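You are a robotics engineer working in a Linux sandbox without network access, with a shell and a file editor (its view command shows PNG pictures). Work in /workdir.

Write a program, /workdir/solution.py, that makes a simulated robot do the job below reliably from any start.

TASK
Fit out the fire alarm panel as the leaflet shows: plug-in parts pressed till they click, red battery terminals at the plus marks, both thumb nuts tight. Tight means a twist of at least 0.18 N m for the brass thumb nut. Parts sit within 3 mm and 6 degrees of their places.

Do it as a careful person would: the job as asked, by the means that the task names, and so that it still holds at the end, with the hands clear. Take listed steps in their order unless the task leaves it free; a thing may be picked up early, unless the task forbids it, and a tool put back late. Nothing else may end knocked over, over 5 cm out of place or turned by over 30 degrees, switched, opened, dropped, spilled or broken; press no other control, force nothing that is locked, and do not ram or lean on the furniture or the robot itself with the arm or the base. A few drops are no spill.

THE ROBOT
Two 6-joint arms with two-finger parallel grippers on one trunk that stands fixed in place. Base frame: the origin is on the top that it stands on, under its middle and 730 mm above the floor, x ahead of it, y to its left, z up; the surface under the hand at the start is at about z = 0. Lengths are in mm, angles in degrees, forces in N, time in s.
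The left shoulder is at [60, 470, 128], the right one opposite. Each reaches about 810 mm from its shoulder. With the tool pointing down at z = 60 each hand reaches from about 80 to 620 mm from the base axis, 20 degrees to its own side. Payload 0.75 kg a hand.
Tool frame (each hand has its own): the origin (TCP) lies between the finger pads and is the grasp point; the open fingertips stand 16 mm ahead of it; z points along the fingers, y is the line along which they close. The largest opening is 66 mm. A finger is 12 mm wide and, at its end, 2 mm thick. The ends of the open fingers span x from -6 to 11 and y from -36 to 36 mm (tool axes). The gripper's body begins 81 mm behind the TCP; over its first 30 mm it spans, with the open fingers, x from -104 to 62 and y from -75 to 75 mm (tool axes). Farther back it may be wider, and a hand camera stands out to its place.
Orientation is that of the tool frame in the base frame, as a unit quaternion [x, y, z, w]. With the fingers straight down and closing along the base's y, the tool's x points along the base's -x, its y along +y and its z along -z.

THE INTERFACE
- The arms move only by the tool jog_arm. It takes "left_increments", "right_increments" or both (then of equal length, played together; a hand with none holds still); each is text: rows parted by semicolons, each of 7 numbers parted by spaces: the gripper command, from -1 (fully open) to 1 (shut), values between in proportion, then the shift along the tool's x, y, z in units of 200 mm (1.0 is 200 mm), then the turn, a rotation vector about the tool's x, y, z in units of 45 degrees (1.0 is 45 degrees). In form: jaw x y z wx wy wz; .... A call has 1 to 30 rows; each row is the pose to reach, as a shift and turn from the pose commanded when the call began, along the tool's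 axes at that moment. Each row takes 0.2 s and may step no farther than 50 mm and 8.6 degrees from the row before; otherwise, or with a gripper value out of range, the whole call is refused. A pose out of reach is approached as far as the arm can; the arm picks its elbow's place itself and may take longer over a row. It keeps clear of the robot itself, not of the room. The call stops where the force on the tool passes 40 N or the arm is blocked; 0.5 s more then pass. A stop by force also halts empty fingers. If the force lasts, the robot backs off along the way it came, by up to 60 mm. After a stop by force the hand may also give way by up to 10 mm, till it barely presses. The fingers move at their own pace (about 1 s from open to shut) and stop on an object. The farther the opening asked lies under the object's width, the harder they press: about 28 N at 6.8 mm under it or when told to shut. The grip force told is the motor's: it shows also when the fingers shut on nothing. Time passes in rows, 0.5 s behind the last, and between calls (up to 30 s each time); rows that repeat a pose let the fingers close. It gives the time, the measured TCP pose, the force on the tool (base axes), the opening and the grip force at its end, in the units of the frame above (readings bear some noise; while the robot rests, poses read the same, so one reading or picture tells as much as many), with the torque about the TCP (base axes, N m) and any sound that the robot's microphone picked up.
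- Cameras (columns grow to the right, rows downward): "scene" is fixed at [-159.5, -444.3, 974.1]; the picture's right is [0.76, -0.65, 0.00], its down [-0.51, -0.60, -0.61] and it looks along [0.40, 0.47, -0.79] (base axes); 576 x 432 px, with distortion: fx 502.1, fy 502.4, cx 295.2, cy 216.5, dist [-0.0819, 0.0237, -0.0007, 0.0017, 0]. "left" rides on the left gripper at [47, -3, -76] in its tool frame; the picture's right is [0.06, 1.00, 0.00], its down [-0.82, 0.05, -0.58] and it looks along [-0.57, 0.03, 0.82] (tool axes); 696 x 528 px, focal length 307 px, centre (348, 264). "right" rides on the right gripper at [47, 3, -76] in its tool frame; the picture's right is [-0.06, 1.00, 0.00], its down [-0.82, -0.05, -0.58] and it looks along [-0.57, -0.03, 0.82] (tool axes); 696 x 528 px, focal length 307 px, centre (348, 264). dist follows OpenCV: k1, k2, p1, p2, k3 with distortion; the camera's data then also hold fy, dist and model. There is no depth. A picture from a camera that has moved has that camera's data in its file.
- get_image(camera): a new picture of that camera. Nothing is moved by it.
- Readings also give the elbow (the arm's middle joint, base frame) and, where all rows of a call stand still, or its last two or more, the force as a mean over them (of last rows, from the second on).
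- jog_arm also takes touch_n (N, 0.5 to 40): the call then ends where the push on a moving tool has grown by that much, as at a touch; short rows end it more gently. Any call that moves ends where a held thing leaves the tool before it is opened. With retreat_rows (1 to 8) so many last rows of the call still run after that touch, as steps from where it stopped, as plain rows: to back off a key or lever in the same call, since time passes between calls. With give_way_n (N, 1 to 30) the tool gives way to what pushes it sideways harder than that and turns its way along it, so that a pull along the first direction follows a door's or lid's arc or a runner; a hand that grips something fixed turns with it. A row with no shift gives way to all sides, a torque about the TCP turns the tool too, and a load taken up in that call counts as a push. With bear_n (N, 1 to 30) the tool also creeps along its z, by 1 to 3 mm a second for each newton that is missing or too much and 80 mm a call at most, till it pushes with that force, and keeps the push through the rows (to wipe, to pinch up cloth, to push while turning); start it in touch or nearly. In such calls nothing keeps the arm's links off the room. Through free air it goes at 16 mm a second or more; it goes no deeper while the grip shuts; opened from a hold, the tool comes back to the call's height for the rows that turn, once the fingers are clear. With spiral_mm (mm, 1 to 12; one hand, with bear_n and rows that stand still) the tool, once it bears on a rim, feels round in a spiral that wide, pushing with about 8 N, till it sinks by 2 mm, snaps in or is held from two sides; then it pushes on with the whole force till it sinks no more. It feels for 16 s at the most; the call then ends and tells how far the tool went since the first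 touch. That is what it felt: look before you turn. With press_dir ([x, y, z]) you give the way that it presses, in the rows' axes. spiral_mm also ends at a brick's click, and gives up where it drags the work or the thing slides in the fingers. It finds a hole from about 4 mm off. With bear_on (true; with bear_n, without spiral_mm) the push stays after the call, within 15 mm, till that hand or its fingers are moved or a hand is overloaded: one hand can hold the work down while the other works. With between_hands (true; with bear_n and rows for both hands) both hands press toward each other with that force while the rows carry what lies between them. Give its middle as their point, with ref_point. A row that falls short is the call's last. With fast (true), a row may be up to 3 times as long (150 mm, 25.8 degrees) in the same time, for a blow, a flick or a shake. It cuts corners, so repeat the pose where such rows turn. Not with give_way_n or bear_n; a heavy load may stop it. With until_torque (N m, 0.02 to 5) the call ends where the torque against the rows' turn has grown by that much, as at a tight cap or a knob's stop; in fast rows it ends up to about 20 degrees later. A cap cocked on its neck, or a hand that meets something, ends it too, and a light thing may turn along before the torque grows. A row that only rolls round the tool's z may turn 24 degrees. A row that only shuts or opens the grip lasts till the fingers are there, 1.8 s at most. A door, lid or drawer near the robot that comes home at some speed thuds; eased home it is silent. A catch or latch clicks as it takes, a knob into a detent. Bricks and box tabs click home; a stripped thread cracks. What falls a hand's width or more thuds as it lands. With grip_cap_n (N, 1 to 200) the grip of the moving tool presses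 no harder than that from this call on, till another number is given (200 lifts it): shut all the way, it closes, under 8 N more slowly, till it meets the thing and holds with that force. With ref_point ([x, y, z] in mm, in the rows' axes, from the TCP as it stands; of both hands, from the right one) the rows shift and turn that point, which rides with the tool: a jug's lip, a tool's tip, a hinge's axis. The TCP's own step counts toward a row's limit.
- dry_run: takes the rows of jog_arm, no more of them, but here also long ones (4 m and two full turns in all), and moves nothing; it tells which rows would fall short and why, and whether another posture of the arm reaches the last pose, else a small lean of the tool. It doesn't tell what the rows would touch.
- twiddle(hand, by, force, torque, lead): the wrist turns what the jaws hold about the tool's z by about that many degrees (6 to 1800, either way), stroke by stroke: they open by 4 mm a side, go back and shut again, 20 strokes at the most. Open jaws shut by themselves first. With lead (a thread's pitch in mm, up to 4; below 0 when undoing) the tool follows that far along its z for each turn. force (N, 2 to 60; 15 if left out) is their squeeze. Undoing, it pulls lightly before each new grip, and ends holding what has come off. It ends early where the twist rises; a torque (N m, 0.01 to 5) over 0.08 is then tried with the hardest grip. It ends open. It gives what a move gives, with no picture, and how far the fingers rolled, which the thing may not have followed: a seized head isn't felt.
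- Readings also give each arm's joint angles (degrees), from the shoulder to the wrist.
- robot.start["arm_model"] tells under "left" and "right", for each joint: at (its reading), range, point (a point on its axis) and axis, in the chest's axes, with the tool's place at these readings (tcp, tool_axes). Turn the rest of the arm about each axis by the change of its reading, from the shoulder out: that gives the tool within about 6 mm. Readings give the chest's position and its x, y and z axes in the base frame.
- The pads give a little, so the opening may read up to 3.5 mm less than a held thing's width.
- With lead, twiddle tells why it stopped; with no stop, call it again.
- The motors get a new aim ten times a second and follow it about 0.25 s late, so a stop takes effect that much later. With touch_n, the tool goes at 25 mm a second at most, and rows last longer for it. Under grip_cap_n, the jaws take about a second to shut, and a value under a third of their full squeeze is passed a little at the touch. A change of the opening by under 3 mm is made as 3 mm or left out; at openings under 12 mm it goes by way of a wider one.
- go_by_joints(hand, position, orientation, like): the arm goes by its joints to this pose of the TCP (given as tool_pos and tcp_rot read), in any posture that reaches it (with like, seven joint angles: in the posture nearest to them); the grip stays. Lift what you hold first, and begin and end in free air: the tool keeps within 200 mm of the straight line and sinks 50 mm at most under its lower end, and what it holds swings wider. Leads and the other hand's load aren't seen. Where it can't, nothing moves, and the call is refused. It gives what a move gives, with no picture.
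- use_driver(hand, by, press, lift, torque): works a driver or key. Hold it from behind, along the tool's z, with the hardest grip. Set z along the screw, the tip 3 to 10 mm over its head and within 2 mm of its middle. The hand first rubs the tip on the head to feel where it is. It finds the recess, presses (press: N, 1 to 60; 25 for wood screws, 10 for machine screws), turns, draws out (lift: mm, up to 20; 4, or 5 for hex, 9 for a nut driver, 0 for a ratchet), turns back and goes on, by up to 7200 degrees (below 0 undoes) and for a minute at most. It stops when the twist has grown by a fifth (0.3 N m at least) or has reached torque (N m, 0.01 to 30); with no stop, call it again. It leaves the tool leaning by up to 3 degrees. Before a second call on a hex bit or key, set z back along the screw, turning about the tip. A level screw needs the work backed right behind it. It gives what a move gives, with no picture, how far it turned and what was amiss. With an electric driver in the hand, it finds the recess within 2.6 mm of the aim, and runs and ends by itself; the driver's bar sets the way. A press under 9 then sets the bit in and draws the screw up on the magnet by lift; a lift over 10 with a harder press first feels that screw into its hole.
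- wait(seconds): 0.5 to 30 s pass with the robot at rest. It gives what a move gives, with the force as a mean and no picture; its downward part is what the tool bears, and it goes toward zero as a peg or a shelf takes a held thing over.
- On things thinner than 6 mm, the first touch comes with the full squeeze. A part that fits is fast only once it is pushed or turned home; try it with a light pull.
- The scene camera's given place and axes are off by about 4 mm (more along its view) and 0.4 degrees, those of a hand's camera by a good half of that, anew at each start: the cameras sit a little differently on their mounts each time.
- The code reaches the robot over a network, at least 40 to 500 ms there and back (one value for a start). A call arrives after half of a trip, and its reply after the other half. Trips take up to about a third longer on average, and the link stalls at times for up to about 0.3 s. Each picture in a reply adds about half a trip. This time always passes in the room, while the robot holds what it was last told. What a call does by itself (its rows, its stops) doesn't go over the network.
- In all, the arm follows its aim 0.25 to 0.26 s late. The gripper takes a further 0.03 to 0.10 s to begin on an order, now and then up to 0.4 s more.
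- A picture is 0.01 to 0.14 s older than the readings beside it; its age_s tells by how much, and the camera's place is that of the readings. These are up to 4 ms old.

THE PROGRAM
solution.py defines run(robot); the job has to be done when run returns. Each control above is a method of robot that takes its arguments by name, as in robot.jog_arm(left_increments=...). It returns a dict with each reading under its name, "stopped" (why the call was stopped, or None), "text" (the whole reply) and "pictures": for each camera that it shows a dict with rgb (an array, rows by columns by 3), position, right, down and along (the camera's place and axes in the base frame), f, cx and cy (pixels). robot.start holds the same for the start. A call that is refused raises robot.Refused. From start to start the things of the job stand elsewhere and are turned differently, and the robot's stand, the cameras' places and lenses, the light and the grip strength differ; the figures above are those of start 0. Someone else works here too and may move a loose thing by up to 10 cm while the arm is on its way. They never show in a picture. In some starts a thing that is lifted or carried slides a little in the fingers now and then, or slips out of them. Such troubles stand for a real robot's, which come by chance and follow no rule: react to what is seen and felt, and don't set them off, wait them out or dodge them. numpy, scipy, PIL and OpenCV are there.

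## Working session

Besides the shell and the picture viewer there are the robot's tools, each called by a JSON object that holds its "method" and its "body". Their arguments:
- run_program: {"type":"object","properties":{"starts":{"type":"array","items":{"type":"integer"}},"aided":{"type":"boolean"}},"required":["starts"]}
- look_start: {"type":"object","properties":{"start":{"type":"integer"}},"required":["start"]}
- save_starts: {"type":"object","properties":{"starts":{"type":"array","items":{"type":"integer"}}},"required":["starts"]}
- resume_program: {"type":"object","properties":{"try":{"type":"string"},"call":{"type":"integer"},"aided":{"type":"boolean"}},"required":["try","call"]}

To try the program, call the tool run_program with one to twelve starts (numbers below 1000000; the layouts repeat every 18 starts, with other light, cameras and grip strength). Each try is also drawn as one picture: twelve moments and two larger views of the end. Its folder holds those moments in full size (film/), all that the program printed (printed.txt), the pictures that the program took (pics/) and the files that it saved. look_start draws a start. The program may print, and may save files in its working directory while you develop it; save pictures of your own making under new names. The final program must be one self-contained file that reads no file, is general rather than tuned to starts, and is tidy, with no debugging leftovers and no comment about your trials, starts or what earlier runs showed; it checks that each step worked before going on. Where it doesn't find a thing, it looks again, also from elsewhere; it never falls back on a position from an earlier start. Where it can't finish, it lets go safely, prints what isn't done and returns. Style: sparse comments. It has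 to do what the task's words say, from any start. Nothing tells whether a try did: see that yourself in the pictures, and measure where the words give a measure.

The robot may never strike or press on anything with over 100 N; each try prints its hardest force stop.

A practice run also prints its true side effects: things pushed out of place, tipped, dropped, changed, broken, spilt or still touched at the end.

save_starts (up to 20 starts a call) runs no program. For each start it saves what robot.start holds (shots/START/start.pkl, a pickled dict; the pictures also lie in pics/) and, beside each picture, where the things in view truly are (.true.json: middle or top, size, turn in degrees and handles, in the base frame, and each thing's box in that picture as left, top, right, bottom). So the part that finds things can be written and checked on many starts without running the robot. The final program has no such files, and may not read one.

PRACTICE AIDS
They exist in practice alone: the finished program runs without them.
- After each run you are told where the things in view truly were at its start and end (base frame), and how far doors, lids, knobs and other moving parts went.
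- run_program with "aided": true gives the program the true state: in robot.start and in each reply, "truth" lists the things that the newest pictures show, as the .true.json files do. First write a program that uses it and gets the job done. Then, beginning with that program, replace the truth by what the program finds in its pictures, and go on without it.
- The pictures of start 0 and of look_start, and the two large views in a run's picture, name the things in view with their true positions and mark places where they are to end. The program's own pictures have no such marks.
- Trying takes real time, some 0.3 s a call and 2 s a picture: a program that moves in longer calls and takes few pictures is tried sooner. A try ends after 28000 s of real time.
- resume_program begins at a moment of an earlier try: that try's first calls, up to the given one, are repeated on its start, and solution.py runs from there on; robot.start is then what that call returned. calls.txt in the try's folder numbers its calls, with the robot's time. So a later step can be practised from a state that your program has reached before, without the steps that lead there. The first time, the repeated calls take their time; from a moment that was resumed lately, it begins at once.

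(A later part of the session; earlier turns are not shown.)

```bash
cd /workdir && cat src/00_geometry.py src/10_things.py src/20_edges.py
```

```text
"""Fits out the fire alarm panel. Lengths in mm, angles in degrees, poses as 4x4 matrices."""
import collections
import copy
import itertools
import os, pickle  # DBG

import cv2
import numpy as np
from scipy.spatial.transform import Rotation

np.set_printoptions(suppress=True, linewidth=200, precision=2)  # DBG
DBG = dict(file=None, pics=[], time=0.0, calls=0)  # DBG
def log(*a):  # DBG
    if DBG['file']: print('%.0f/%d' % (DBG['time'], DBG['calls']), *a, file=DBG['file'], flush=True)  # DBG


class Trouble(Exception):
    """A step went wrong and has to be tried again."""


# ---------------------------------------------------------------- geometry

def pose(axes=np.eye(3), place=(0, 0, 0)):
    T = np.eye(4)
    T[:3, :3], T[:3, 3] = axes, place
    return T


def shift(x=0.0, y=0.0, z=0.0):
    return pose(place=(x, y, z))


def turn(axis, angle):
    i, j = {'x': (1, 2), 'y': (2, 0), 'z': (0, 1)}[axis]
    T = np.eye(4)
    T[i, i] = T[j, j] = np.cos(np.radians(angle))
    T[j, i] = np.sin(np.radians(angle))
    T[i, j] = -T[j, i]
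    return T


def inv(T):
    return pose(T[:3, :3].T, -T[:3, :3].T @ T[:3, 3])


def carry(T, points):
    return np.asarray(points, float) @ T[:3, :3].T + T[:3, 3]


def nudge(T, twist):
    """Shifts a pose and turns it about its own origin, both in the outer axes."""
    return pose(Rotation.from_rotvec(twist[3:], degrees=True).as_matrix() @ T[:3, :3], T[:3, 3] + twist[:3])


def offset(A, B):
    """The twist that nudges B into A."""
    return np.r_[A[:3, 3] - B[:3, 3], Rotation.from_matrix(A[:3, :3] @ B[:3, :3].T).as_rotvec(degrees=True)]


def size(v):
    return float(np.linalg.norm(v))


def unit(v):
    return v / (np.linalg.norm(v, axis=-1, keepdims=True) + 1e-12)


def heading(v):
    return float(np.degrees(np.arctan2(v[1], v[0])))


def wrap(angle, period=360):
    return (angle + period / 2) % period - period / 2


DOWN = turn('y', 180)


def pointing(place, yaw=0.0, lean=0.0):
    """A tool pose, fingers down; the camera faces along yaw, and lean swings the fingers that way."""
    return shift(*place) @ turn('z', yaw) @ turn('y', -lean) @ DOWN


def rectangle(x, y, a, b):
    return np.array([x, y]) + np.array([[-a, -b], [a, -b], [a, b], [-a, b]]) / 2


def circle(x, y, diameter, sides=16):
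    a = np.arange(sides) * 2 * np.pi / sides
    return np.array([x, y]) + np.c_[np.cos(a), np.sin(a)] * diameter / 2


class Solid:
    """A convex body between two rings of corners."""

    def __init__(self, low, high, colour):
        self.low, self.high, self.colour = low, high, colour
        self.corners = np.r_[low, high]
        cap = np.cross(high[1] - high[0], high[2] - high[1])
        normals = unit(np.r_[np.cross(np.roll(low, -1, 0) - low, high - low), [cap, cap]])
        anchors = np.r_[low, high[:1], low[:1]]
        self.normals = normals * np.sign(((anchors - self.corners.mean(0)) * normals).sum(1))[:, None]
        self.levels = (self.normals * anchors).sum(1)
        self.edges = np.stack([np.r_[high, low, low], np.r_[np.roll(high, -1, 0), np.roll(low, -1, 0), high]], 1)

    def moved(self, T):
        return Solid(carry(T, self.low), carry(T, self.high), self.colour)

    def depth(self, points):
        """How far points lie inside (negative outside)."""
        return (self.levels - points @ self.normals.T).min(-1)


def prism(outline, z0, z1, colour=(0, 0, 0)):
    ones = np.ones(len(outline))
    return Solid(np.c_[outline, z0 * ones], np.c_[outline, z1 * ones], colour)


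def frame(x, y, a, b, wall, z0, z1, colour):
    sides = [rectangle(x + s * (a + wall) / 2, y, wall, b + 2 * wall) for s in (-1, 1)]
    sides += [rectangle(x, y + s * (b + wall) / 2, a, wall) for s in (-1, 1)]
    return [prism(side, z0, z1, colour) for side in sides]


def ring(x, y, inner, outer, z0, z1, colour, sides=12):
    a, b = circle(x, y, inner, sides), circle(x, y, outer, sides)
    return [prism(np.array([a[i - 1], b[i - 1], b[i], a[i]]), z0, z1, colour) for i in range(sides)]


# ---------------------------------------------------------------- the panel and the hand
# The work frame is the panel's: origin on the table under its middle, x toward the plus marks, z up.

TABLE = np.array([130.0, 130.0, 130.0])
BLACK, CLEAR = (30, 30, 30), (108, 115, 122)
FLOOR_TOP, BOARD_TOP, BLOCK_TOP, RIM_TOP, STUD_TOP = 4.1, 9.8, 15.3, 21.8, 74.0
SOCKET_DEPTH, FOOT, BATTERY_TOP, BAR_THICKNESS = 5.5, 6.25, 52.0, 9.7
ZONES = {'blue': (12, (50, 82, 149)), 'green': (52, (52, 121, 66)),
         'yellow': (92, (187, 147, 42)), 'red': (132, (159, 50, 47))}
FUSES = {'brown': (74, (106, 68, 49)), 'orange': (102, (187, 92, 40)), 'purple': (130, (92, 58, 134))}
RELAYS, BAYS, STUDS = (28, -13), (-80, -125), (-50, -155)


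def panel_solids():
    solids = [prism(rectangle(0, 0, 194, 324), 0, FLOOR_TOP, (150, 145, 130)),
              prism(rectangle(0, 60, 179.6, 187.8), FLOOR_TOP, BOARD_TOP, (45, 90, 55)),
              prism(rectangle(-58, 102, 32.8, 78.6), BOARD_TOP, BLOCK_TOP, (52, 48, 50))]
    solids += frame(0, 0, 193.8, 323.8, 3.1, 0, RIM_TOP, (175, 170, 155))
    solids += ring(12, -20, 14.5, 21.7, BOARD_TOP, BLOCK_TOP, (180, 180, 175))
    for y, colour in ZONES.values():
        solids += frame(55, y, 43.7, 15.7, 2.4, BOARD_TOP, BLOCK_TOP, colour)
        solids += frame(-2, y, 12.7, 18.7, 2.3, BOARD_TOP, BLOCK_TOP, BLACK)
    for y, colour in FUSES.values():
        solids += frame(-58, y, 20.6, 10.6, 2.4, BLOCK_TOP, BLOCK_TOP + SOCKET_DEPTH, colour)
    for y in RELAYS:
        solids += frame(-58, y, 25.7, 18.7, 2.3, BOARD_TOP, BLOCK_TOP, BLACK)
    for y in BAYS:
        solids += frame(0, y, 98.6, 25.7, 2.8, FLOOR_TOP, BLOCK_TOP, BLACK)
        solids += [prism(rectangle(x, y, 17.7, 17.7), FLOOR_TOP, FLOOR_TOP + 0.1, colour)
                   for x, colour in ((68, (150, 40, 35)), (-68, (40, 40, 40)))]
    return solids


class Kind:
    """A sort of loose part. Its own frame: origin in the middle of its underside, x along it, z up."""

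    def __init__(self, name, extent, solids, count=1, light=(0.55, 1.25), sheen=75, foot=0.0):
        self.name, self.extent, self.count, self.light, self.sheen = name, np.array(extent, float), count, light, sheen
        self.solids, self.foot, self.round = solids, foot, extent[0] == extent[1]
        self.centre = np.array([0, 0, extent[2] / 2])

    def alike(self, T):
        """The poses that look the same as this one."""
        return [T @ turn('z', a) for a in range(0, 360, 30 if self.round else 360 if self is BATTERY else 180)]

    def resting(self, up):
        """Its pose on the table at the origin when its own direction `up` points upward."""
        R = {(0, 0, 1): np.eye(4), (0, 0, -1): turn('x', 180), (0, 1, 0): turn('x', 90), (0, -1, 0): turn('x', -90),
             (1, 0, 0): turn('y', -90), (-1, 0, 0): turn('y', 90)}[up]
        return shift(z=abs(self.extent @ up) / 2) @ R @ shift(*-self.centre)


def plug_in(name, a, b, h, colour, count=1, **look):
    """Edges are rounded off, so a part looks a little smaller than it is."""
    if a == b:
        body, foot = circle(0, 0, a - 0.4, 20), circle(0, 0, 13.8, 20)
    else:
        body, foot = rectangle(0, 0, a - 0.3, b - 0.5), rectangle(0, 0, a - 3.4, b - 3.1)
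    solids = [prism(body, FOOT, h - 0.3, colour), prism(foot, 0.1, FOOT, (40, 40, 40))]
    return Kind(name, (a, b, h), solids, count, foot=FOOT, **look)


PLUG = plug_in('terminal plug', 21, 15, 21, (72, 143, 87), 4)
FUSE = {name: plug_in(name + ' fuse', 23, 12, 21, colour) for name, (_, colour) in FUSES.items()}
BUZZER = plug_in('buzzer', 22, 22, 26, (42, 42, 42), light=(0.4, 1.7), sheen=5)
RELAY = plug_in('relay', 28, 21, 36, (177, 175, 169), 2, light=(0.8, 1.45), sheen=5)
MODULE = {name: plug_in(name + ' zone module', 46, 18, 40, colour) for name, (_, colour) in ZONES.items()}
COVER = Kind('fuse cover', (84, 38, 31), [prism(rectangle(0, 0, 83.5, 37.5), 0, 30.5, CLEAR)])
BATTERY = Kind('battery', (97, 24, BATTERY_TOP),
               [prism(rectangle(0, 0, 96.4, 23.6), 0, BATTERY_TOP, (82, 82, 86))]
               + [prism(rectangle(x, 0, 16.3, 18), BATTERY_TOP, BATTERY_TOP + 0.2, colour)
                  for x, colour in ((37, (160, 52, 49)), (-37, (45, 45, 45)))], 2, (0.7, 1.35), 5)
BAR = Kind('clamp bar', (123, 18, BAR_THICKNESS),
           [prism(rectangle(0, 0, 122.4, 17.8), 0, 9.5, (156, 54, 51))]
           + [prism(circle(x, 0, 7.2, 12), -0.05, 9.55, (75, 30, 28)) for x in (-52.5, 52.5)])
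NUT = Kind('thumb nut', (26, 26, 18),
           [prism(circle(0, 0, 25.9, 20), 5, 17.7, (140, 110, 33)), prism(circle(0, 0, 6.3, 12), 0, 17.75, (40, 30, 15))],
           2, (0.5, 2.2))
KINDS = [PLUG, *FUSE.values(), *MODULE.values(), NUT, BAR, RELAY, BATTERY, BUZZER, COVER]

UPRIGHT = (0, 0, 1)

# The job in the leaflet's order: a kind and its place.
SEATS = ([(PLUG, shift(-2, y, BOARD_TOP) @ turn('z', 90)) for y, _ in ZONES.values()]
         + [(FUSE[name], shift(-58, y, BLOCK_TOP)) for name, (y, _) in FUSES.items()]
         + [(BUZZER, shift(12, -20, BOARD_TOP))]
         + [(RELAY, shift(-58, y, BOARD_TOP)) for y in RELAYS[::-1]]
         + [(MODULE[name], shift(55, y, BOARD_TOP)) for name, (y, _) in ZONES.items()]
         + [(COVER, shift(-58, 102, BOARD_TOP) @ turn('z', 90))]
         + [(BATTERY, shift(0, y, FLOOR_TOP)) for y in BAYS]
         + [(BAR, shift(0, np.mean(STUDS), FLOOR_TOP + BATTERY_TOP) @ turn('z', 90))]
         + [(NUT, shift(0, y, FLOOR_TOP + BATTERY_TOP + BAR_THICKNESS)) for y in STUDS])


class Thing:
    def __init__(self, kind, T, quality=1.0, distance=1e3):
        self.kind, self.pose, self.quality, self.distance = kind, T, quality, distance
        self.fitted, self.misses = False, 0

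    @property
    def centre(self):
        return carry(self.pose, self.kind.centre)

    @property
    def up(self):
        axis = int(np.abs(self.pose[2, :3]).argmax())
        return tuple(int(np.sign(self.pose[2, axis])) * (i == axis) for i in range(3))

    def lay(self, T):
        """Takes the pose on the table that is nearest to this one."""
        self.pose = T
        rest = self.kind.resting(self.up)
        self.pose = shift(*self.centre[:2]) @ turn('z', heading((T @ inv(rest))[:3, 0])) @ rest
        return self

    def solids(self):
        return [solid.moved(self.pose) for solid in self.kind.solids]

    def box(self):
        half = self.kind.extent / 2
        return self.pose @ shift(*self.kind.centre), half, half[0] * self.kind.round


# A finger's cross-sections along the tool's z: z, x from, x to, inner face, outer face.
FINGER = [(16, -2.8, 7.4, 0.2, 1.9), (-14, -13.7, 12.6, 3.3, 16.9), (-33, -27, 24, 5, 24), (-52, -26, 24, 7, 25)]
TIP = np.array([2.3, 0.0, 16.0])


def finger_solids(gap, pieces=3):
    solids = []
    for side in (-1, 1):
        rings = [np.array([[x, side * (gap / 2 + y), z] for x, y in ((x0, y0), (x1, y0), (x1, y1), (x0, y1))], float)
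                 for z, x0, x1, y0, y1 in FINGER]
        solids += [Solid(rings[i], rings[i + 1], BLACK) for i in range(pieces)]
    return solids


# ---------------------------------------------------------------- fitting models to pictures

class View:
    """A hand camera's picture, with the pose that it is believed to have."""

    def __init__(self, picture, camera, mount, gap):
        self.camera, self.mount, self.gap = camera, mount, gap
        self.f, self.centre = picture['f'], np.array([picture['cx'], picture['cy']], float)
        self.image = picture['rgb'].astype(np.float32)
        self.height, self.width = self.image.shape[:2]
        self.free = ~self.covered([solid.moved(self.tool) for solid in finger_solids(gap)], 4, True)

    @property
    def tool(self):
        return self.camera @ inv(self.mount)

    @property
    def eye(self):
        return self.camera[:3, 3]

    def table_tint(self):
        """The camera's colour cast, from the grey table to the sides of the robot."""
        uv = np.stack(np.meshgrid(np.arange(2, self.width, 5), np.arange(2, self.height, 5)), -1).reshape(-1, 2)
        x, y, _ = self.at_height(uv, 0).T
        uv = uv[self.free[uv[:, 1], uv[:, 0]] & (x > 120) & (x < 560) & (np.abs(y) < 540) & (np.abs(y) > 240)]
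        colours = self.image[uv[:, 1], uv[:, 0]]
        return np.median(colours / (colours.mean(1, keepdims=True) + 1), 0) if len(uv) > 300 else np.ones(3)

    def balance(self, tint):
        """Scales the picture so that the table has its usual grey."""
        small = cv2.resize(self.image, None, fx=0.125, fy=0.125, interpolation=cv2.INTER_AREA) / tint
        level = small.mean(2)
        greys = level[(np.ptp(small, axis=2) < 0.04 * level) & (level > 75)]
        gain = TABLE[0] / np.percentile(greys, 60) if len(greys) > 250 else 0.95
        self.image *= (np.clip(gain, 0.55, 1.6) / tint).astype(np.float32)
        self.soft = cv2.GaussianBlur(self.image, (0, 0), 0.9)
        small, level = small * np.clip(gain, 0.55, 1.6), level * np.clip(gain, 0.55, 1.6)
        weight = ((np.ptp(small, axis=2) < 0.06 * level) & (level > 75) & (level < 155)).astype(float)[..., None]
        local = (cv2.GaussianBlur(small * weight, (0, 0), 6) + 0.01 * TABLE) \
            / (cv2.GaussianBlur(weight, (0, 0), 6)[..., None] + 0.01)
        self.even = self.soft * cv2.resize(TABLE / local, (self.width, self.height)).astype(np.float32)

    def project(self, points):
        seen = carry(inv(self.camera), points)
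        return seen[..., :2] / np.maximum(seen[..., 2:], 1.0) * self.f + self.centre

    def rays(self, pixels):
        flat = (np.asarray(pixels, float) - self.centre) / self.f
        return np.concatenate([flat, np.ones_like(flat[..., :1])], -1) @ self.camera[:3, :3].T

    def at_height(self, pixels, z):
        rays = self.rays(pixels)
        return self.eye + rays * (z - self.eye[2]) / np.minimum(rays[..., 2:], -1e-3)

    def shows(self, points, margin=5):
        uv = self.project(points)
        inside = ((uv >= margin) & (uv < np.array([self.width, self.height]) - margin)).all(-1)
        inside &= carry(inv(self.camera), points)[..., 2] > 15
        cell = np.where(inside[..., None], uv, 0).astype(int)
        return inside & self.free[cell[..., 1], cell[..., 0]]

    def covered(self, solids, grow=0, to_bottom=False):
        mask = np.zeros((self.height, self.width), np.uint8)
        for solid in solids:
            if carry(inv(self.camera), solid.corners)[:, 2].max() < 15:
                continue
            uv = np.clip(self.project(solid.corners), -4000, 4000)
            if to_bottom:
                uv = np.r_[uv, np.c_[uv[len(uv) // 2:, 0], np.full(len(uv) // 2, self.height)]]
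            cv2.fillConvexPoly(mask, cv2.convexHull(np.round(uv).astype(np.int32)), 1)
        return cv2.dilate(mask, np.ones((2 * grow + 1,) * 2, np.uint8)) > 0

    def box(self, points, grow=0):
        uv = self.project(points)
        return uv.min(0) - grow, uv.max(0) + grow

    def scenery(self, solids, low=(0, 0), high=(696, 528)):
        """A model of those solids that reach into this part of the picture."""
        boxes = [self.box(solid.corners) for solid in solids]
        solids = [solid for solid, (a, b) in zip(solids, boxes) if (a < high).all() and (b > low).all()]
        return Model(solids) if solids else None

    def sees(self, points, solids, margin=5):
        """Which points show in the picture and are hidden by none of the solids."""
        shown, scenery = self.shows(points, margin), self.scenery(solids)
        if scenery and shown.any():
            depth = carry(inv(self.camera), points[shown])[:, 2]
            shown[shown] = scenery.cast(self, np.eye(4), self.project(points[shown]))[2] > depth - 3
        return shown

    def sample(self, pixels, image=None):
        grid = np.asarray(pixels, np.float32).reshape(len(pixels), -1, 2)
        values = cv2.remap(self.image if image is None else image, grid, None, cv2.INTER_LINEAR,
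                           borderMode=cv2.BORDER_REPLICATE)
        return values.reshape(*np.shape(pixels)[:-1], -1)


class Model:
    """Solids whose edges can be looked for in a picture."""

    def __init__(self, solids):
        self.solids = solids
        counts = [len(s.levels) for s in solids]
        self.first = np.cumsum([0] + counts[:-1])
        self.owner = np.repeat(np.arange(len(solids)), counts)
        self.normals = np.vstack([s.normals for s in solids]).astype(np.float32)
        self.levels = np.concatenate([s.levels for s in solids]).astype(np.float32)
        self.colours = np.array([s.colour for s in solids], float)[self.owner]
        self.opaque = np.array([s.colour != CLEAR for s in solids])[self.owner]
        self.edges = np.vstack([s.edges for s in solids])
        self.edge_owner = np.repeat(np.arange(len(solids)), [len(s.edges) for s in solids])
        self.corners = np.vstack([s.corners for s in solids])

    def cast(self, view, T, pixels):
        """The solid (or -1), the face and the depth seen at these pixels."""
        slope = (view.rays(pixels) @ T[:3, :3]).astype(np.float32) @ self.normals.T
        slope[np.abs(slope) < 1e-9] = 1e-9
        reach = (self.levels - self.normals @ carry(inv(T), view.eye).astype(np.float32)) / slope
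        entries = np.where(slope < 0, reach, -1e9)
        enter = np.maximum.reduceat(entries, self.first, 1)
        leave = np.minimum.reduceat(np.where(slope > 0, reach, 1e9), self.first, 1)
        enter = np.where((enter < leave) & (enter > 0), enter, 1e9)
        solid, depth = enter.argmin(1), enter.min(1)
        face = np.where(self.owner == solid[:, None], entries, -2e9).argmax(1)
        return np.where(depth < 1e8, solid, -1), face, depth

    def shades(self, T):
        return self.colours * (1 - 0.42 * self.opaque * np.clip(1 - self.normals @ T[2, :3], 0, 1))[:, None]

    def marks(self, view, T, spacing, scenery=None):
        """Visible points on the edges: place, normal in the picture, colour step, solids on both sides."""
        start, along = self.edges[:, 0], self.edges[:, 1] - self.edges[:, 0]
        ends = np.clip(view.project(carry(T, self.edges)), -700, 1400)
        length = np.linalg.norm(ends[:, 1] - ends[:, 0], axis=1)
        count = np.maximum(np.round(length / spacing), length > spacing / 2).astype(int)
        edge = np.repeat(np.arange(len(count)), count)
        part = (np.arange(len(edge)) - np.repeat(np.cumsum(count) - count, count) + 0.5) / count[edge]
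        points = start[edge] + along[edge] * part[:, None]
        keep = view.shows(carry(T, points))
        points, edge = points[keep], edge[keep]
        uv = view.project(carry(T, points))
        normal = unit(view.project(carry(T, points + 0.01 * along[edge])) - uv)[:, ::-1] * [-1, 1]
        depth = carry(inv(view.camera) @ T, points)[:, 2]
        own, clear, step, sides = False, True, 0, []
        for side in (-1, 1):
            solid, face, seen = self.cast(view, T, uv + 0.6 * side * normal)
            colour = np.where(solid[:, None] < 0, TABLE, self.shades(T)[face])
            own = own | (solid == self.edge_owner[edge]) & (np.abs(seen - depth) < 3)
            if scenery:
                _, face, other = scenery.cast(view, np.eye(4), uv + 1.5 * side * normal)
                colour = np.where((other < seen - 3)[:, None], scenery.shades(np.eye(4))[face], colour)
                seen = np.minimum(seen, other + 1)
            clear, step = clear & (seen > depth - 3), step + side * colour
            sides.append(solid)
        keep = own & clear & (np.linalg.norm(step, axis=1) > 12)
        return points[keep], normal[keep], step[keep], np.stack(sides, 1)[keep]


def find_edges(view, pixels, normals, steps, reach, signed):
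    """The shift along each normal to the edge that fits the colour step best, and its weight."""
    run = np.arange(-reach - 1, reach + 1.01, 0.5)
    line = pixels[:, None] + normals[:, None] * run[:, None]
    tangent = (normals[:, ::-1] * [1, -1])[:, None]
    profile = sum(view.sample(line + tangent * k) for k in (-1.5, 0, 1.5)) / 3
    change, run = profile[:, 3:] - profile[:, :-3], (run[3:] + run[:-3]) / 2
    gain = np.where(signed[:, None], (change * unit(steps)[:, None]).sum(2), np.linalg.norm(change, axis=2))
    peak = (gain[:, 1:-1] >= gain[:, 2:]) & (gain[:, 1:-1] > gain[:, :-2])
    score = np.where(peak, gain[:, 1:-1] * (1 - 0.5 * (run[1:-1] / reach) ** 2), -1)
    best, row = score.argmax(1) + 1, np.arange(len(pixels))
    a, b, c = gain[row, best - 1], gain[row, best], gain[row, best + 1]
    found = (score.max(1) > 3.5) & (b > 0.1 * np.linalg.norm(steps, axis=1))
    moves = run[best] + 0.5 * np.clip((a - c) / (2 * (a - 2 * b + c) - 1e-9), -0.5, 0.5)
    return moves, np.where(found, np.minimum(b / 25, 1), 0)


class Fit:
    """A model's pose refined on a picture's edges, under a Gaussian prior on its twist from the guess."""

    def __init__(self, model, view, guess, spread, reaches=(6, 4, 2.5, 2), spacing=5, scenery=None, choose=None):
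        spread = np.asarray(spread, float)
        prior = np.linalg.inv(spread) if spread.ndim == 2 else np.diag(spread ** -2)
        self.pose, self.share, self.count, self.information, marked = guess, 0.0, 0, np.zeros((6, 6)), None
        for reach in reaches:
            if marked is None or np.abs(offset(self.pose, marked) / [4, 4, 4, 2, 2, 2]).max() > 1:
                marked = self.pose
                points, normals, steps, sides = model.marks(view, marked, spacing, scenery)
                use, signed = choose(points, steps, sides) if choose else (np.ones(len(points), bool),) * 2
                points, normals, steps, sides, signed = (a[use] for a in (points, normals, steps, sides, signed))
            if len(points) < 8:
                self.share, self.count = 0.0, 0
                return
            pixels = view.project(carry(self.pose, points))
            moves, strength = find_edges(view, pixels, normals, steps, reach, signed)
            goal = (pixels * normals).sum(1) + moves
            for softness in (1.0, 0.5, 0.33, 0.33):
                world = carry(self.pose, points)
                seen = carry(inv(view.camera), world)
                miss = goal - (view.project(world) * normals).sum(1)
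                pull = np.c_[normals, -(normals * seen[:, :2]).sum(1) / seen[:, 2]] * view.f / seen[:, 2:]
                pull = pull @ view.camera[:3, :3].T
                J = np.c_[pull, np.radians(np.cross(world - self.pose[:3, 3], pull))]
                weight = 2.5 * strength / (1 + (miss / (softness * reach)) ** 2) ** 2
                self.information = J.T @ (J * weight[:, None])
                wish = J.T @ (weight * miss) + prior @ offset(guess, self.pose)
                self.pose = nudge(self.pose, np.linalg.solve(self.information + prior, wish))
            self.points, self.sides, self.count = points, sides, len(points)
            self.matched = (strength > 0) & (np.abs(miss) < 1)
            self.share = float(self.matched.mean())


def best_of(model, view, guesses, reach, spacing=14):
    """Among poses, each slid over the picture by up to reach pixels, the one that lies best on edges."""
    soft = cv2.GaussianBlur(view.image, (0, 0), 1.5)
    slopes = np.concatenate([cv2.Sobel(soft, -1, 1, 0), cv2.Sobel(soft, -1, 0, 1)], 2) * view.free[..., None] / 8
    points, normals, steps, _ = model.marks(view, guesses[0], spacing)
    if len(points) < 20:
        return guesses[0]
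    wanted = np.c_[unit(steps) * normals[:, :1], unit(steps) * normals[:, 1:]].astype(np.float32)
    slides = np.array(list(itertools.product(np.arange(-reach, reach + 1, 2), repeat=2)))
    found = []
    for guess in guesses:
        pixels = np.round(view.project(carry(guess, points))).astype(int)
        cell = np.clip(pixels + slides[:, None], 0, [view.width - 1, view.height - 1])
        score = np.clip((slopes[cell[..., 1], cell[..., 0]] * wanted).sum(2), -6, 6).mean(1)
        found.append((score.max(), guess, slides[score.argmax()]))
    _, guess, slide = max(found, key=lambda item: item[0])
    middle = carry(guess, points).mean(0)
    return shift(*(view.at_height(view.project(middle) + slide, middle[2]) - middle)) @ guess
```

```bash
cd /workdir && cat src/25_detect.py src/30_arm.py
```

```text
# ---------------------------------------------------------------- recognising loose parts

def likeness(rgb, colour, light, sheen=0.0, tolerance=4.0):
    """How well pixels fit a surface of this colour under some light in that range, from 0 to 1."""
    colour = np.array(colour, np.float32)
    level, hue = rgb.mean(-1), colour - colour.mean()
    tinge = rgb - level[..., None]
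    lit = np.clip(tinge @ hue / (hue @ hue) if size(hue) > 20 else level / colour.mean(), *light)
    rest = level - lit * colour.mean()
    rest -= np.clip(rest, -5 - sheen / 4, sheen)
    off = ((tinge - lit[..., None] * hue) ** 2).sum(-1) / (tolerance + 0.13 * lit * size(hue)) ** 2
    return np.exp(-0.5 * (off + (rest / 6) ** 2))


def surface(rgb, kind, solid, facing_up):
    if kind is COVER:
        blue = (rgb[..., 2] - rgb[..., 0]) / (rgb.mean(-1) + 1)
        tinted = np.clip((blue - 0.015) / 0.04, 0, 1) * likeness(rgb, solid.colour, (0.5, 1.3), 0, 12)
        return np.maximum(tinted, 0.8 * (rgb.min(-1) > 185))
    if max(solid.colour) < 80 and solid is not kind.solids[0]:
        return likeness(rgb, solid.colour, (0.25, 1.9 if facing_up else 1.3), 5, 6)
    light = kind.light if facing_up else (0.27 * kind.light[0], 0.7 * kind.light[1] - 0.25 * (kind is RELAY))
    sheen = kind.sheen if solid is kind.solids[0] else 60
    return likeness(rgb, solid.colour, light, sheen if facing_up else 0.6 * sheen, 8 if kind is NUT else 5)


def bare(rgb, kind):
    return 1 - surface(rgb, kind, kind.solids[0], True) if kind is COVER else likeness(rgb, TABLE, (0.6, 1.1), 0, 5)


class Patch:
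    """A piece of a picture round a place, with the evidence for each of a kind's surfaces."""

    def __init__(self, view, kind, place, slack, solids):
        self.view, self.kind, self.model = view, kind, Model(kind.solids)
        radius = size(kind.extent) / 2
        cube = np.array(list(itertools.product((-1, 1), repeat=3))) * 0.8
        inner, outer = view.box(place + cube * (radius + 2)), view.box(place + cube * (radius + 2 + slack))
        self.step = max(np.sqrt(np.prod(inner[1] - inner[0])) / (46 if radius < 40 else 80), 1)
        self.rim = int(np.clip((inner[0] - outer[0]).max() / self.step, 1, 40))
        count = np.minimum(((inner[1] - inner[0]) / self.step).astype(int), 160) + 2 * self.rim
        self.pixels = inner[0] + (np.stack(np.meshgrid(*map(np.arange, count)), -1) - self.rim) * self.step
        self.scenery = view.scenery(solids, *outer)
        self.shown = view.sample(self.pixels, np.pad(view.free[1:-1, 1:-1], 1).astype(np.float32))[..., 0] > 0.5
        ground = self.shown.copy()
        if self.scenery:
            depth = self.scenery.cast(view, np.eye(4), self.pixels.reshape(-1, 2))[2].reshape(ground.shape)
            ground &= depth > 1e8
            self.shown &= depth > carry(inv(view.camera), place)[2] - 3
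        rgb = view.sample(self.pixels, view.soft)
        greys = rgb[ground & (np.ptp(rgb, axis=2) < 0.09 * rgb.mean(2)) & (rgb.mean(2) > 68)]
        self.rgb = rgb = rgb * (TABLE / np.median(greys, 0) if len(greys) > 0.15 * ground.size else np.ones(3))
        self.likes = np.array([surface(rgb, kind, solid, up) for solid in kind.solids for up in (False, True)])
        other = np.maximum(bare(rgb, kind), 0.35)
        gains = self.likes - other
        self.gains = (np.concatenate([gains, -np.maximum(gains[:2].max(0), 0)[None] * ground]) * self.shown)

    def window(self, maps):
        return maps[..., self.rim:-self.rim, self.rim:-self.rim]

    def labels(self, T):
        """Which surface each pixel of the window would show; the last label is a band round the part."""
        pixels = self.pixels[self.rim:-self.rim, self.rim:-self.rim]
        solid, face, _ = self.model.cast(self.view, T, pixels.reshape(-1, 2))
        labels = np.where(solid < 0, -1, 2 * solid + (self.model.normals @ T[2, :3] > 0.7)[face])
        labels = labels.reshape(pixels.shape[:2])
        band = cv2.dilate((labels >= 0).astype(np.uint8), np.ones((7, 7), np.uint8)) > 0
        return np.where(band & (labels < 0), len(self.gains) - 1, labels)

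    def slide(self, T, level):
        """The best score within the slack, and the pose that has it: as high as before, or as far from the camera."""
        labels = self.labels(T)
        scores = sum(cv2.matchTemplate(gain.astype(np.float32), (labels == i).astype(np.float32), cv2.TM_CCORR)
                     for i, gain in enumerate(self.gains))
        row, column = np.unravel_index(scores.argmax(), scores.shape)
        centre = carry(T, self.kind.centre)
        pixel = self.view.project(centre) + (np.array([column, row]) - self.rim) * self.step
        place = self.view.at_height(pixel, centre[2]) if level else \
            self.view.eye + unit(self.view.rays(pixel)) * size(centre - self.view.eye)
        return scores.max(), shift(*(place - centre)) @ T

    def judge(self, T):
        """The score, the share of the part that looks right, the share of it in view, and the spill round it."""
        labels, shown = self.labels(T), self.window(self.shown)
        body, band = (labels >= 0) & (labels < len(self.likes)), labels == len(self.likes)
        gains = np.take_along_axis(self.window(self.gains), np.maximum(labels, 0)[None], 0)[0] * (labels >= 0)
        likes = np.take_along_axis(self.window(self.likes), np.clip(labels, 0, len(self.likes) - 1)[None], 0)[0]
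        core = (cv2.erode(body.astype(np.uint8), np.ones((3, 3), np.uint8)) > 0) & shown
        if core.sum() < 12:
            return 0, 0, 0, 1
        return gains.sum(), likes[core].mean(), shown[body].mean(), -gains[band].mean()


def rests_of(kind):
    if kind is BAR:
        return [(UPRIGHT, 180), ((0, 1, 0), 180)]
    if kind is BATTERY:
        return [(up, 360) for up in (UPRIGHT, (0, 1, 0), (1, 0, 0), (-1, 0, 0))]
    if kind is COVER:
        return [(UPRIGHT, 180)]
    if kind.round:
        return [(UPRIGHT, 1), ((0, 1, 0), 360), ((0, 0, -1), 1)]
    return [(UPRIGHT, 180), ((0, 1, 0), 360), ((1, 0, 0), 360), ((0, 0, -1), 180)]


def locate(view, kind, guesses, slack, solids, spread=(4, 4, 1.0, 0.4, 0.4, 6), level=True):
    """The part near one of the guessed poses, or None."""
    place = np.mean([carry(T, kind.centre) for T in guesses], 0)
    patch = Patch(view, kind, place, slack, solids)
    centred, found = Model([solid.moved(shift(*-kind.centre)) for solid in kind.solids]), []
    ranked, tried = sorted((patch.slide(T, level) for T in guesses), key=lambda item: -item[0]), collections.Counter()
    for score, T in ranked:
        up = Thing(kind, T).up
        if score <= 0 or tried[up] > 2 or score < (0.8 if tried[up] else 0.6) * ranked[0][0]:
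            continue
        tried[up] += 1
        reaches = np.maximum(np.array([3, 2, 1.2, 1, 1]) * patch.step, 2).round()
        fit = Fit(centred, view, T @ shift(*kind.centre), spread, reaches, max(patch.step * 1.5, 2.5), patch.scenery)
        T = fit.pose @ shift(*-kind.centre)
        score, right, shown, spill = patch.judge(T)
        found.append((score * fit.share, T, fit.share, right, shown, spill))
    if not found:
        return None
    _, T, share, right, shown, spill = max(found, key=lambda item: item[0])
    DBG['last'] = (share, right, shown, spill, patch, T, [f[0] for f in found])  # DBG
    if share < 0.55 or right < 0.5 or shown < 0.55 or spill > (0.3 if kind is BATTERY else 0.17):
        return None
    return Thing(kind, T, share * right * shown * (1 - spill), size(view.eye - place))


def blobs(view, kind, ground):
    """Places where the kind's colour shows in about the right amount."""
    ground = ground[::2, ::2]
    rgb, mask = view.even[::2, ::2][ground], np.zeros(ground.shape, np.uint8)
    mask[ground] = np.maximum(*(surface(rgb, kind, kind.solids[0], up) for up in (False, True))) - bare(rgb, kind) > 0.4
    _, _, stats, middles = cv2.connectedComponentsWithStats(cv2.morphologyEx(mask, cv2.MORPH_OPEN, np.ones((2, 2), np.uint8)))
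    a, b, c = sorted(kind.extent)
    for area, middle in zip(stats[1:, 4], middles[1:] * 2):
        place = view.at_height(middle, a * 0.7)
        ray = carry(inv(view.camera), place)
        area *= (2 * ray[2] / view.f) ** 2 * ray[2] / size(ray)
        if 0.25 * a * c < area < 1.3 * (a * b + b * c + a * c) and size(ray) < 420:
            yield place


def search(view, kind, place, solids):
    step = 7.5 if kind.extent[0] > 60 else 15
    guesses = [shift(*place[:2]) @ turn('z', yaw) @ kind.resting(up)
               for up, span in rests_of(kind) for yaw in np.arange(0, span, step)]
    DBG['searches'] = DBG.get('searches', 0) + 1  # DBG
    return locate(view, kind, guesses, 8 + 0.2 * kind.extent[0], solids)


# ---------------------------------------------------------------- the arms

UPPER_ARM, ELBOW_CRANK, FOREARM, HAND, REACH = 305.9, 11.27, 300.0, 199.7, 603.0
JOINT_LOW = np.array([-120, -95, 19, -100, 12, -171.0])
JOINT_HIGH = np.array([120, 67, 170, 100, 123, 171.0])


def gravity_load(q):
    """Roughly how hard gravity turns each joint."""
    forearm = turn('y', q[1] + q[2])
    wrist = forearm @ turn('z', q[3])
    moment = np.cross((wrist @ turn('y', q[4]))[:3, 2], [0, 0, -1])
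    elbow = forearm[0, 2] + 0.15 * moment[1]
    shoulder = elbow + 1.3 * np.sin(np.radians(q[1] + ELBOW_CRANK))
    return np.array([0, shoulder, elbow, moment @ forearm[:3, 2], moment @ wrist[:3, 1], 0])


class Arm:
    """One arm. Joint vectors are as read; `errors` (offsets, flex, camera mount) turn them into true poses."""

    def __init__(self, robot, side):
        self.robot, self.side, self.sign = robot, side, -1 if side == 'left' else 1
        model = robot.start['arm_model'][side]
        self.shoulder = np.array(robot.start['chest position']) + model['point'][1]
        self.errors, self.base = np.zeros(16), np.eye(4)
        self.slack, self.opening, self.q = np.zeros(6), 66.0, np.zeros(6)
        self.read(robot.start)
        tool = pose(np.array(model['tool_axes']).T, robot.start[side + '_tool_pos'])
        picture = robot.start['pictures'][side]
        self.stated_mount = inv(tool) @ self.stated_camera(picture)
        self.tint = View(picture, self.stated_camera(picture), self.stated_mount, self.gap).table_tint()

    def read(self, reply):
        side = self.side
        DBG['time'] = reply['time_s']; DBG['calls'] += 1  # DBG
        stated = pose(Rotation.from_quat(reply[side + '_tcp_rot']).as_matrix(), reply[side + '_tool_pos'])
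        self.q = self.inverse(stated)
        self.gap, self.force = reply[side + '_finger_gap'], np.array(reply[side + '_contact_force'])
        self.text, self.stopped = reply['text'], reply['stopped']
        DBG['text'] = self.text  # DBG
        return reply

    @staticmethod
    def stated_camera(picture):
        axes = np.array([picture['right'], picture['down'], picture['along']]).T
        return pose(Rotation.from_matrix(axes).as_matrix(), picture['position'])

    def elbow(self, q):
        return shift(*self.shoulder) @ turn('z', self.sign * q[0]) @ turn('y', q[1] + ELBOW_CRANK) @ shift(z=UPPER_ARM)

    def forward(self, q):
        wrist = self.elbow(q) @ turn('y', q[2] - ELBOW_CRANK) @ shift(z=FOREARM) @ turn('z', self.sign * q[3])
        return wrist @ turn('y', q[4]) @ turn('z', self.sign * q[5]) @ shift(z=HAND)

    def inverse(self, T):
        w = T[:3, 3] - HAND * T[:3, 2] - self.shoulder
        reach = np.clip(size(w), 10, UPPER_ARM + FOREARM - 1e-6)
        bend = np.degrees(np.arccos((reach ** 2 - UPPER_ARM ** 2 - FOREARM ** 2) / (2 * UPPER_ARM * FOREARM)))
        lift = np.degrees(np.arctan2(size(w[:2]), w[2])
                          - np.arccos((reach ** 2 + UPPER_ARM ** 2 - FOREARM ** 2) / (2 * reach * UPPER_ARM)))
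        M = (turn('z', heading(w)) @ turn('y', lift + bend)).T[:3, :3] @ T[:3, :3]
        return np.array([self.sign * heading(w), lift - ELBOW_CRANK, bend + ELBOW_CRANK, self.sign * heading(M[:, 2]),
                         np.degrees(np.arccos(np.clip(M[2, 2], -1, 1))), self.sign * heading([-M[2, 0], M[2, 1]])])

    @staticmethod
    def bend(q, errors):
        return errors[:6] + np.r_[0, errors[6:10], 0] * gravity_load(q)

    def tool(self, q=None):
        q = self.q if q is None else q
        return self.base @ self.forward(q + self.bend(q, self.errors))

    def mount(self):
        return nudge(self.stated_mount, self.errors[10:])

    def aim(self, T):
        q = self.inverse(inv(self.base) @ T)
        return q - self.bend(q - self.errors[:6], self.errors)

    def reachable(self, T):
        """The pose, leaning just so far that the wrist is within reach."""
        ray = T[:3, 3] - carry(self.base, self.shoulder)
        allowed = np.arccos(np.clip((size(ray) ** 2 + HAND ** 2 - REACH ** 2) / (2 * size(ray) * HAND), -1, 1))
        excess = np.degrees(np.arccos(np.clip(unit(ray) @ T[:3, 2], -1, 1)) - allowed)
        return nudge(T, np.r_[0, 0, 0, excess * unit(np.cross(T[:3, 2], ray))]) if excess > 0 else T

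    def margin(self, T):
        """Degrees left to the nearest joint limit at this pose."""
        q = self.aim(T)
        return float(min((q - JOINT_LOW).min(), (JOINT_HIGH - q).min()))

    def rest_pose(self):
        return self.base @ pointing((260, -self.sign * 440, 210))

    def viewing(self, target, distance, yaw, lean, row=200):
        """The tool pose that shows the target in the middle of that row of the picture."""
        T = pointing((0, 0, 0), yaw, lean)
        camera = T @ self.mount()
        return shift(*(target - carry(camera, distance * unit(np.array([0, (row - 264) / 307, 1]))))) @ T

    def look(self):
        reply = self.robot.get_image(camera=self.side)
        picture = reply['pictures'][self.side]
        DBG['calls'] += 1  # DBG
        q = self.inverse(self.stated_camera(picture) @ inv(self.stated_mount))
        view = View(picture, self.tool(q) @ self.mount(), self.mount(), self.gap)
        view.arm, view.q = self, q
        view.balance(self.tint)
        view.index = len(DBG['pics']); DBG['pics'].append(dict(pic=picture, side=self.side, q=q, gap=self.gap, camera=view.camera, mount=view.mount, base=self.base, tint=self.tint, truth=reply.get('truth'), time=DBG['time'], call=DBG['calls']))  # DBG
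        return view

    def command(self, q, slack):
        """The pose to ask for so that the joints, which sag and stick, come to rest at q."""
        load = gravity_load(q)[1]
        sag = np.array([0, 0.75 * load - 0.5, 0, 0, 0, 0])
        friction = np.array([0.1, 0.25 + 0.27 * abs(load), 0.45, 0.15, 0.22, 0.17])
        return self.forward(q - sag + friction * slack)

    def jog(self, rows, **options):
        jaw = np.clip(1 - self.opening / 33, -1, 1)
        text = '; '.join(' '.join('%.5f' % v for v in (jaw, *row[:3] / 200, *row[3:] / 45)) for row in rows)
        return self.read(self.robot.jog_arm(**{self.side + '_increments': text}, **options))

    def between(self, start, goal, step):
        change = offset(self.forward(goal), self.forward(start))
        count = int(max(size(change[:3]) / step, size(change[3:]) / 6.5, np.abs(goal - start).max() / 6.5)) + 1
        return [start + (goal - start) * k / count for k in range(1, count + 1)]

    def follow(self, stations, step=30.0, **options):
        """Moves through joint vectors; tells whether nothing stopped the arm."""
        path = [q for a, b in zip([self.q, *stations], stations) for q in self.between(a, b, step)]
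        while path:
            origin, last, rows = inv(self.command(self.q, self.slack)), self.q, [np.zeros(6)]
            while path and len(rows) <= 30:
                slack = np.clip(self.slack + (path[0] - last) / 0.08, -1, 1)
                row = offset(origin @ self.command(path[0], slack), np.eye(4))
                stride = offset(nudge(np.eye(4), row), nudge(np.eye(4), rows[-1]))
                if size(stride[:3]) > 48 or size(stride[3:]) > 8.3:
                    path.insert(0, (last + path[0]) / 2)
                    continue
                if size(row[3:]) > 170:
                    break
                self.slack, last = slack, path.pop(0)
                rows.append(row)
            self.jog(rows[1:], **options)
            if self.stopped:
                log('   stopped:', self.stopped)  # DBG
                return False
        return True

    def straight(self, start, goal, step=12.0):
        change = offset(goal, start)
        count = int(max(size(change[:3]) / step, size(change[3:]) / 6)) + 1
        return [self.aim(self.reachable(nudge(start, change * k / count))) for k in range(1, count + 1)]

    def slide(self, *goals, step=12.0, **options):
        """Moves the tool in straight lines through these poses."""
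        legs = zip([self.tool(), *goals], goals)
        return self.follow([q for start, goal in legs for q in self.straight(start, goal, step)], **options)

    def settle(self, goal, mm=0.7, degrees=0.5, tries=4):
        """Corrects the pose in small moves till the readings agree with the goal."""
        for _ in range(tries):
            miss = offset(self.reachable(goal), self.tool())
            log('      settle', miss)  # DBG
            if size(miss[:3]) < mm and size(miss[3:]) < degrees:
                return True
            self.slide(goal)
        return False

    def press(self, force, rows=2, **options):
        """Bears straight down with that force; tells whether something clicked."""
        down = -self.forward(self.q)[2, :3]
        self.jog([np.zeros(6)] * rows, bear_n=force, press_dir=down.round(4).tolist(), **options)
        log('   press', force, options, self.text.replace('\n', ' | '))  # DBG
        return 'click' in self.text

    def set_jaws(self, opening, **options):
        self.opening = opening
        return self.jog([np.zeros(6)], **options)


class Calibration:
    """Finds where the panel stands and the arms' errors from the hand cameras' views of panel and fingers."""

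    ARM_SPREAD = np.r_[2, 1.5, 1.5, 4, 2, 2, [0.4] * 4, 2.5, 2.5, 4, [0.3] * 3]
    SPREAD = np.r_[60, 60, 2.5, 10, ARM_SPREAD, ARM_SPREAD]
    NOISE = np.r_[[0.45] * 3, [0.1] * 3]

    def __init__(self, arms):
        self.arms, self.sightings, self.mounts = arms, [], {}
        self.start_at(np.zeros(3), 0)

    def start_at(self, place, yaw):
        self.guess = np.r_[place[:2], 0, yaw, np.zeros(32)]
        self.values, self.covariance = self.guess.copy(), np.diag(self.SPREAD ** 2)
        self.publish()

    def columns(self, arm):
        return np.r_[0:4, np.arange(16) + 4 + 16 * self.arms.index(arm)]

    @staticmethod
    def base(values):
        return inv(shift(*values[:3]) @ turn('z', values[3]))

    def publish(self):
        for arm in self.arms:
            arm.base, arm.errors = self.base(self.values), self.values[self.columns(arm)[4:]]

    def camera(self, arm, q, own):
        return self.base(own) @ arm.forward(q + arm.bend(q, own[4:])) @ nudge(arm.stated_mount, own[14:])

    def linearised(self, arm, q):
        own = self.values[self.columns(arm)]
        camera, J = self.camera(arm, q, own), np.zeros((6, len(self.values)))
        for column, step in zip(self.columns(arm), np.eye(len(own)) * 0.01):
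            J[:, column] = offset(self.camera(arm, q, own + step), camera) / 0.01
        return camera, J

    @staticmethod
    def lever(camera):
        """Turns a twist about the camera into the same motion about the work frame's origin."""
        L = np.eye(6)
        L[:3, 3:] = np.radians(np.cross(camera[:3, 3], np.eye(3)).T)
        return L

    def spread(self, view):
        """The covariance of the panel's apparent pose in this view."""
        camera, J = self.linearised(view.arm, view.q)
        L = self.lever(camera)
        return L @ (J @ self.covariance @ J.T + np.diag(self.NOISE ** 2)) @ L.T

    def add_panel(self, view, fit):
        camera = inv(fit.pose) @ view.camera
        L = self.lever(view.camera)
        noise = np.linalg.inv(L.T @ fit.information @ L + 1e-4 * np.eye(6)) + np.diag(self.NOISE ** 2)
        self.sightings.append([view.arm, view.q, camera, np.linalg.inv(noise), None])
        self.solve()

    def add_fingers(self, arm, place):
        self.mounts[arm] = place - arm.stated_mount[:3, 3]
        self.solve()

    def solve(self):
        for _ in range(2):
            H = np.diag(self.SPREAD ** -2.0)
            wish = H @ self.guess
            for arm, place in self.mounts.items():
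                columns, weight = self.columns(arm)[14:17], np.array([0.5, 0.3, 0.5]) ** -2
                H[columns, columns] += weight
                wish[columns] += weight * place
            for sighting in self.sightings:
                arm, q, seen, weight, linear = sighting
                if linear is None or np.abs(linear[0] - self.values).max() > 0.5:
                    camera, J = self.linearised(arm, q)
                    linear = sighting[4] = self.values, J, offset(seen, camera) + J @ self.values
                H += linear[1].T @ weight @ linear[1]
                wish += linear[1].T @ weight @ linear[2]
            self.covariance = np.linalg.inv(H)
            self.values = self.covariance @ wish
        self.publish()
```

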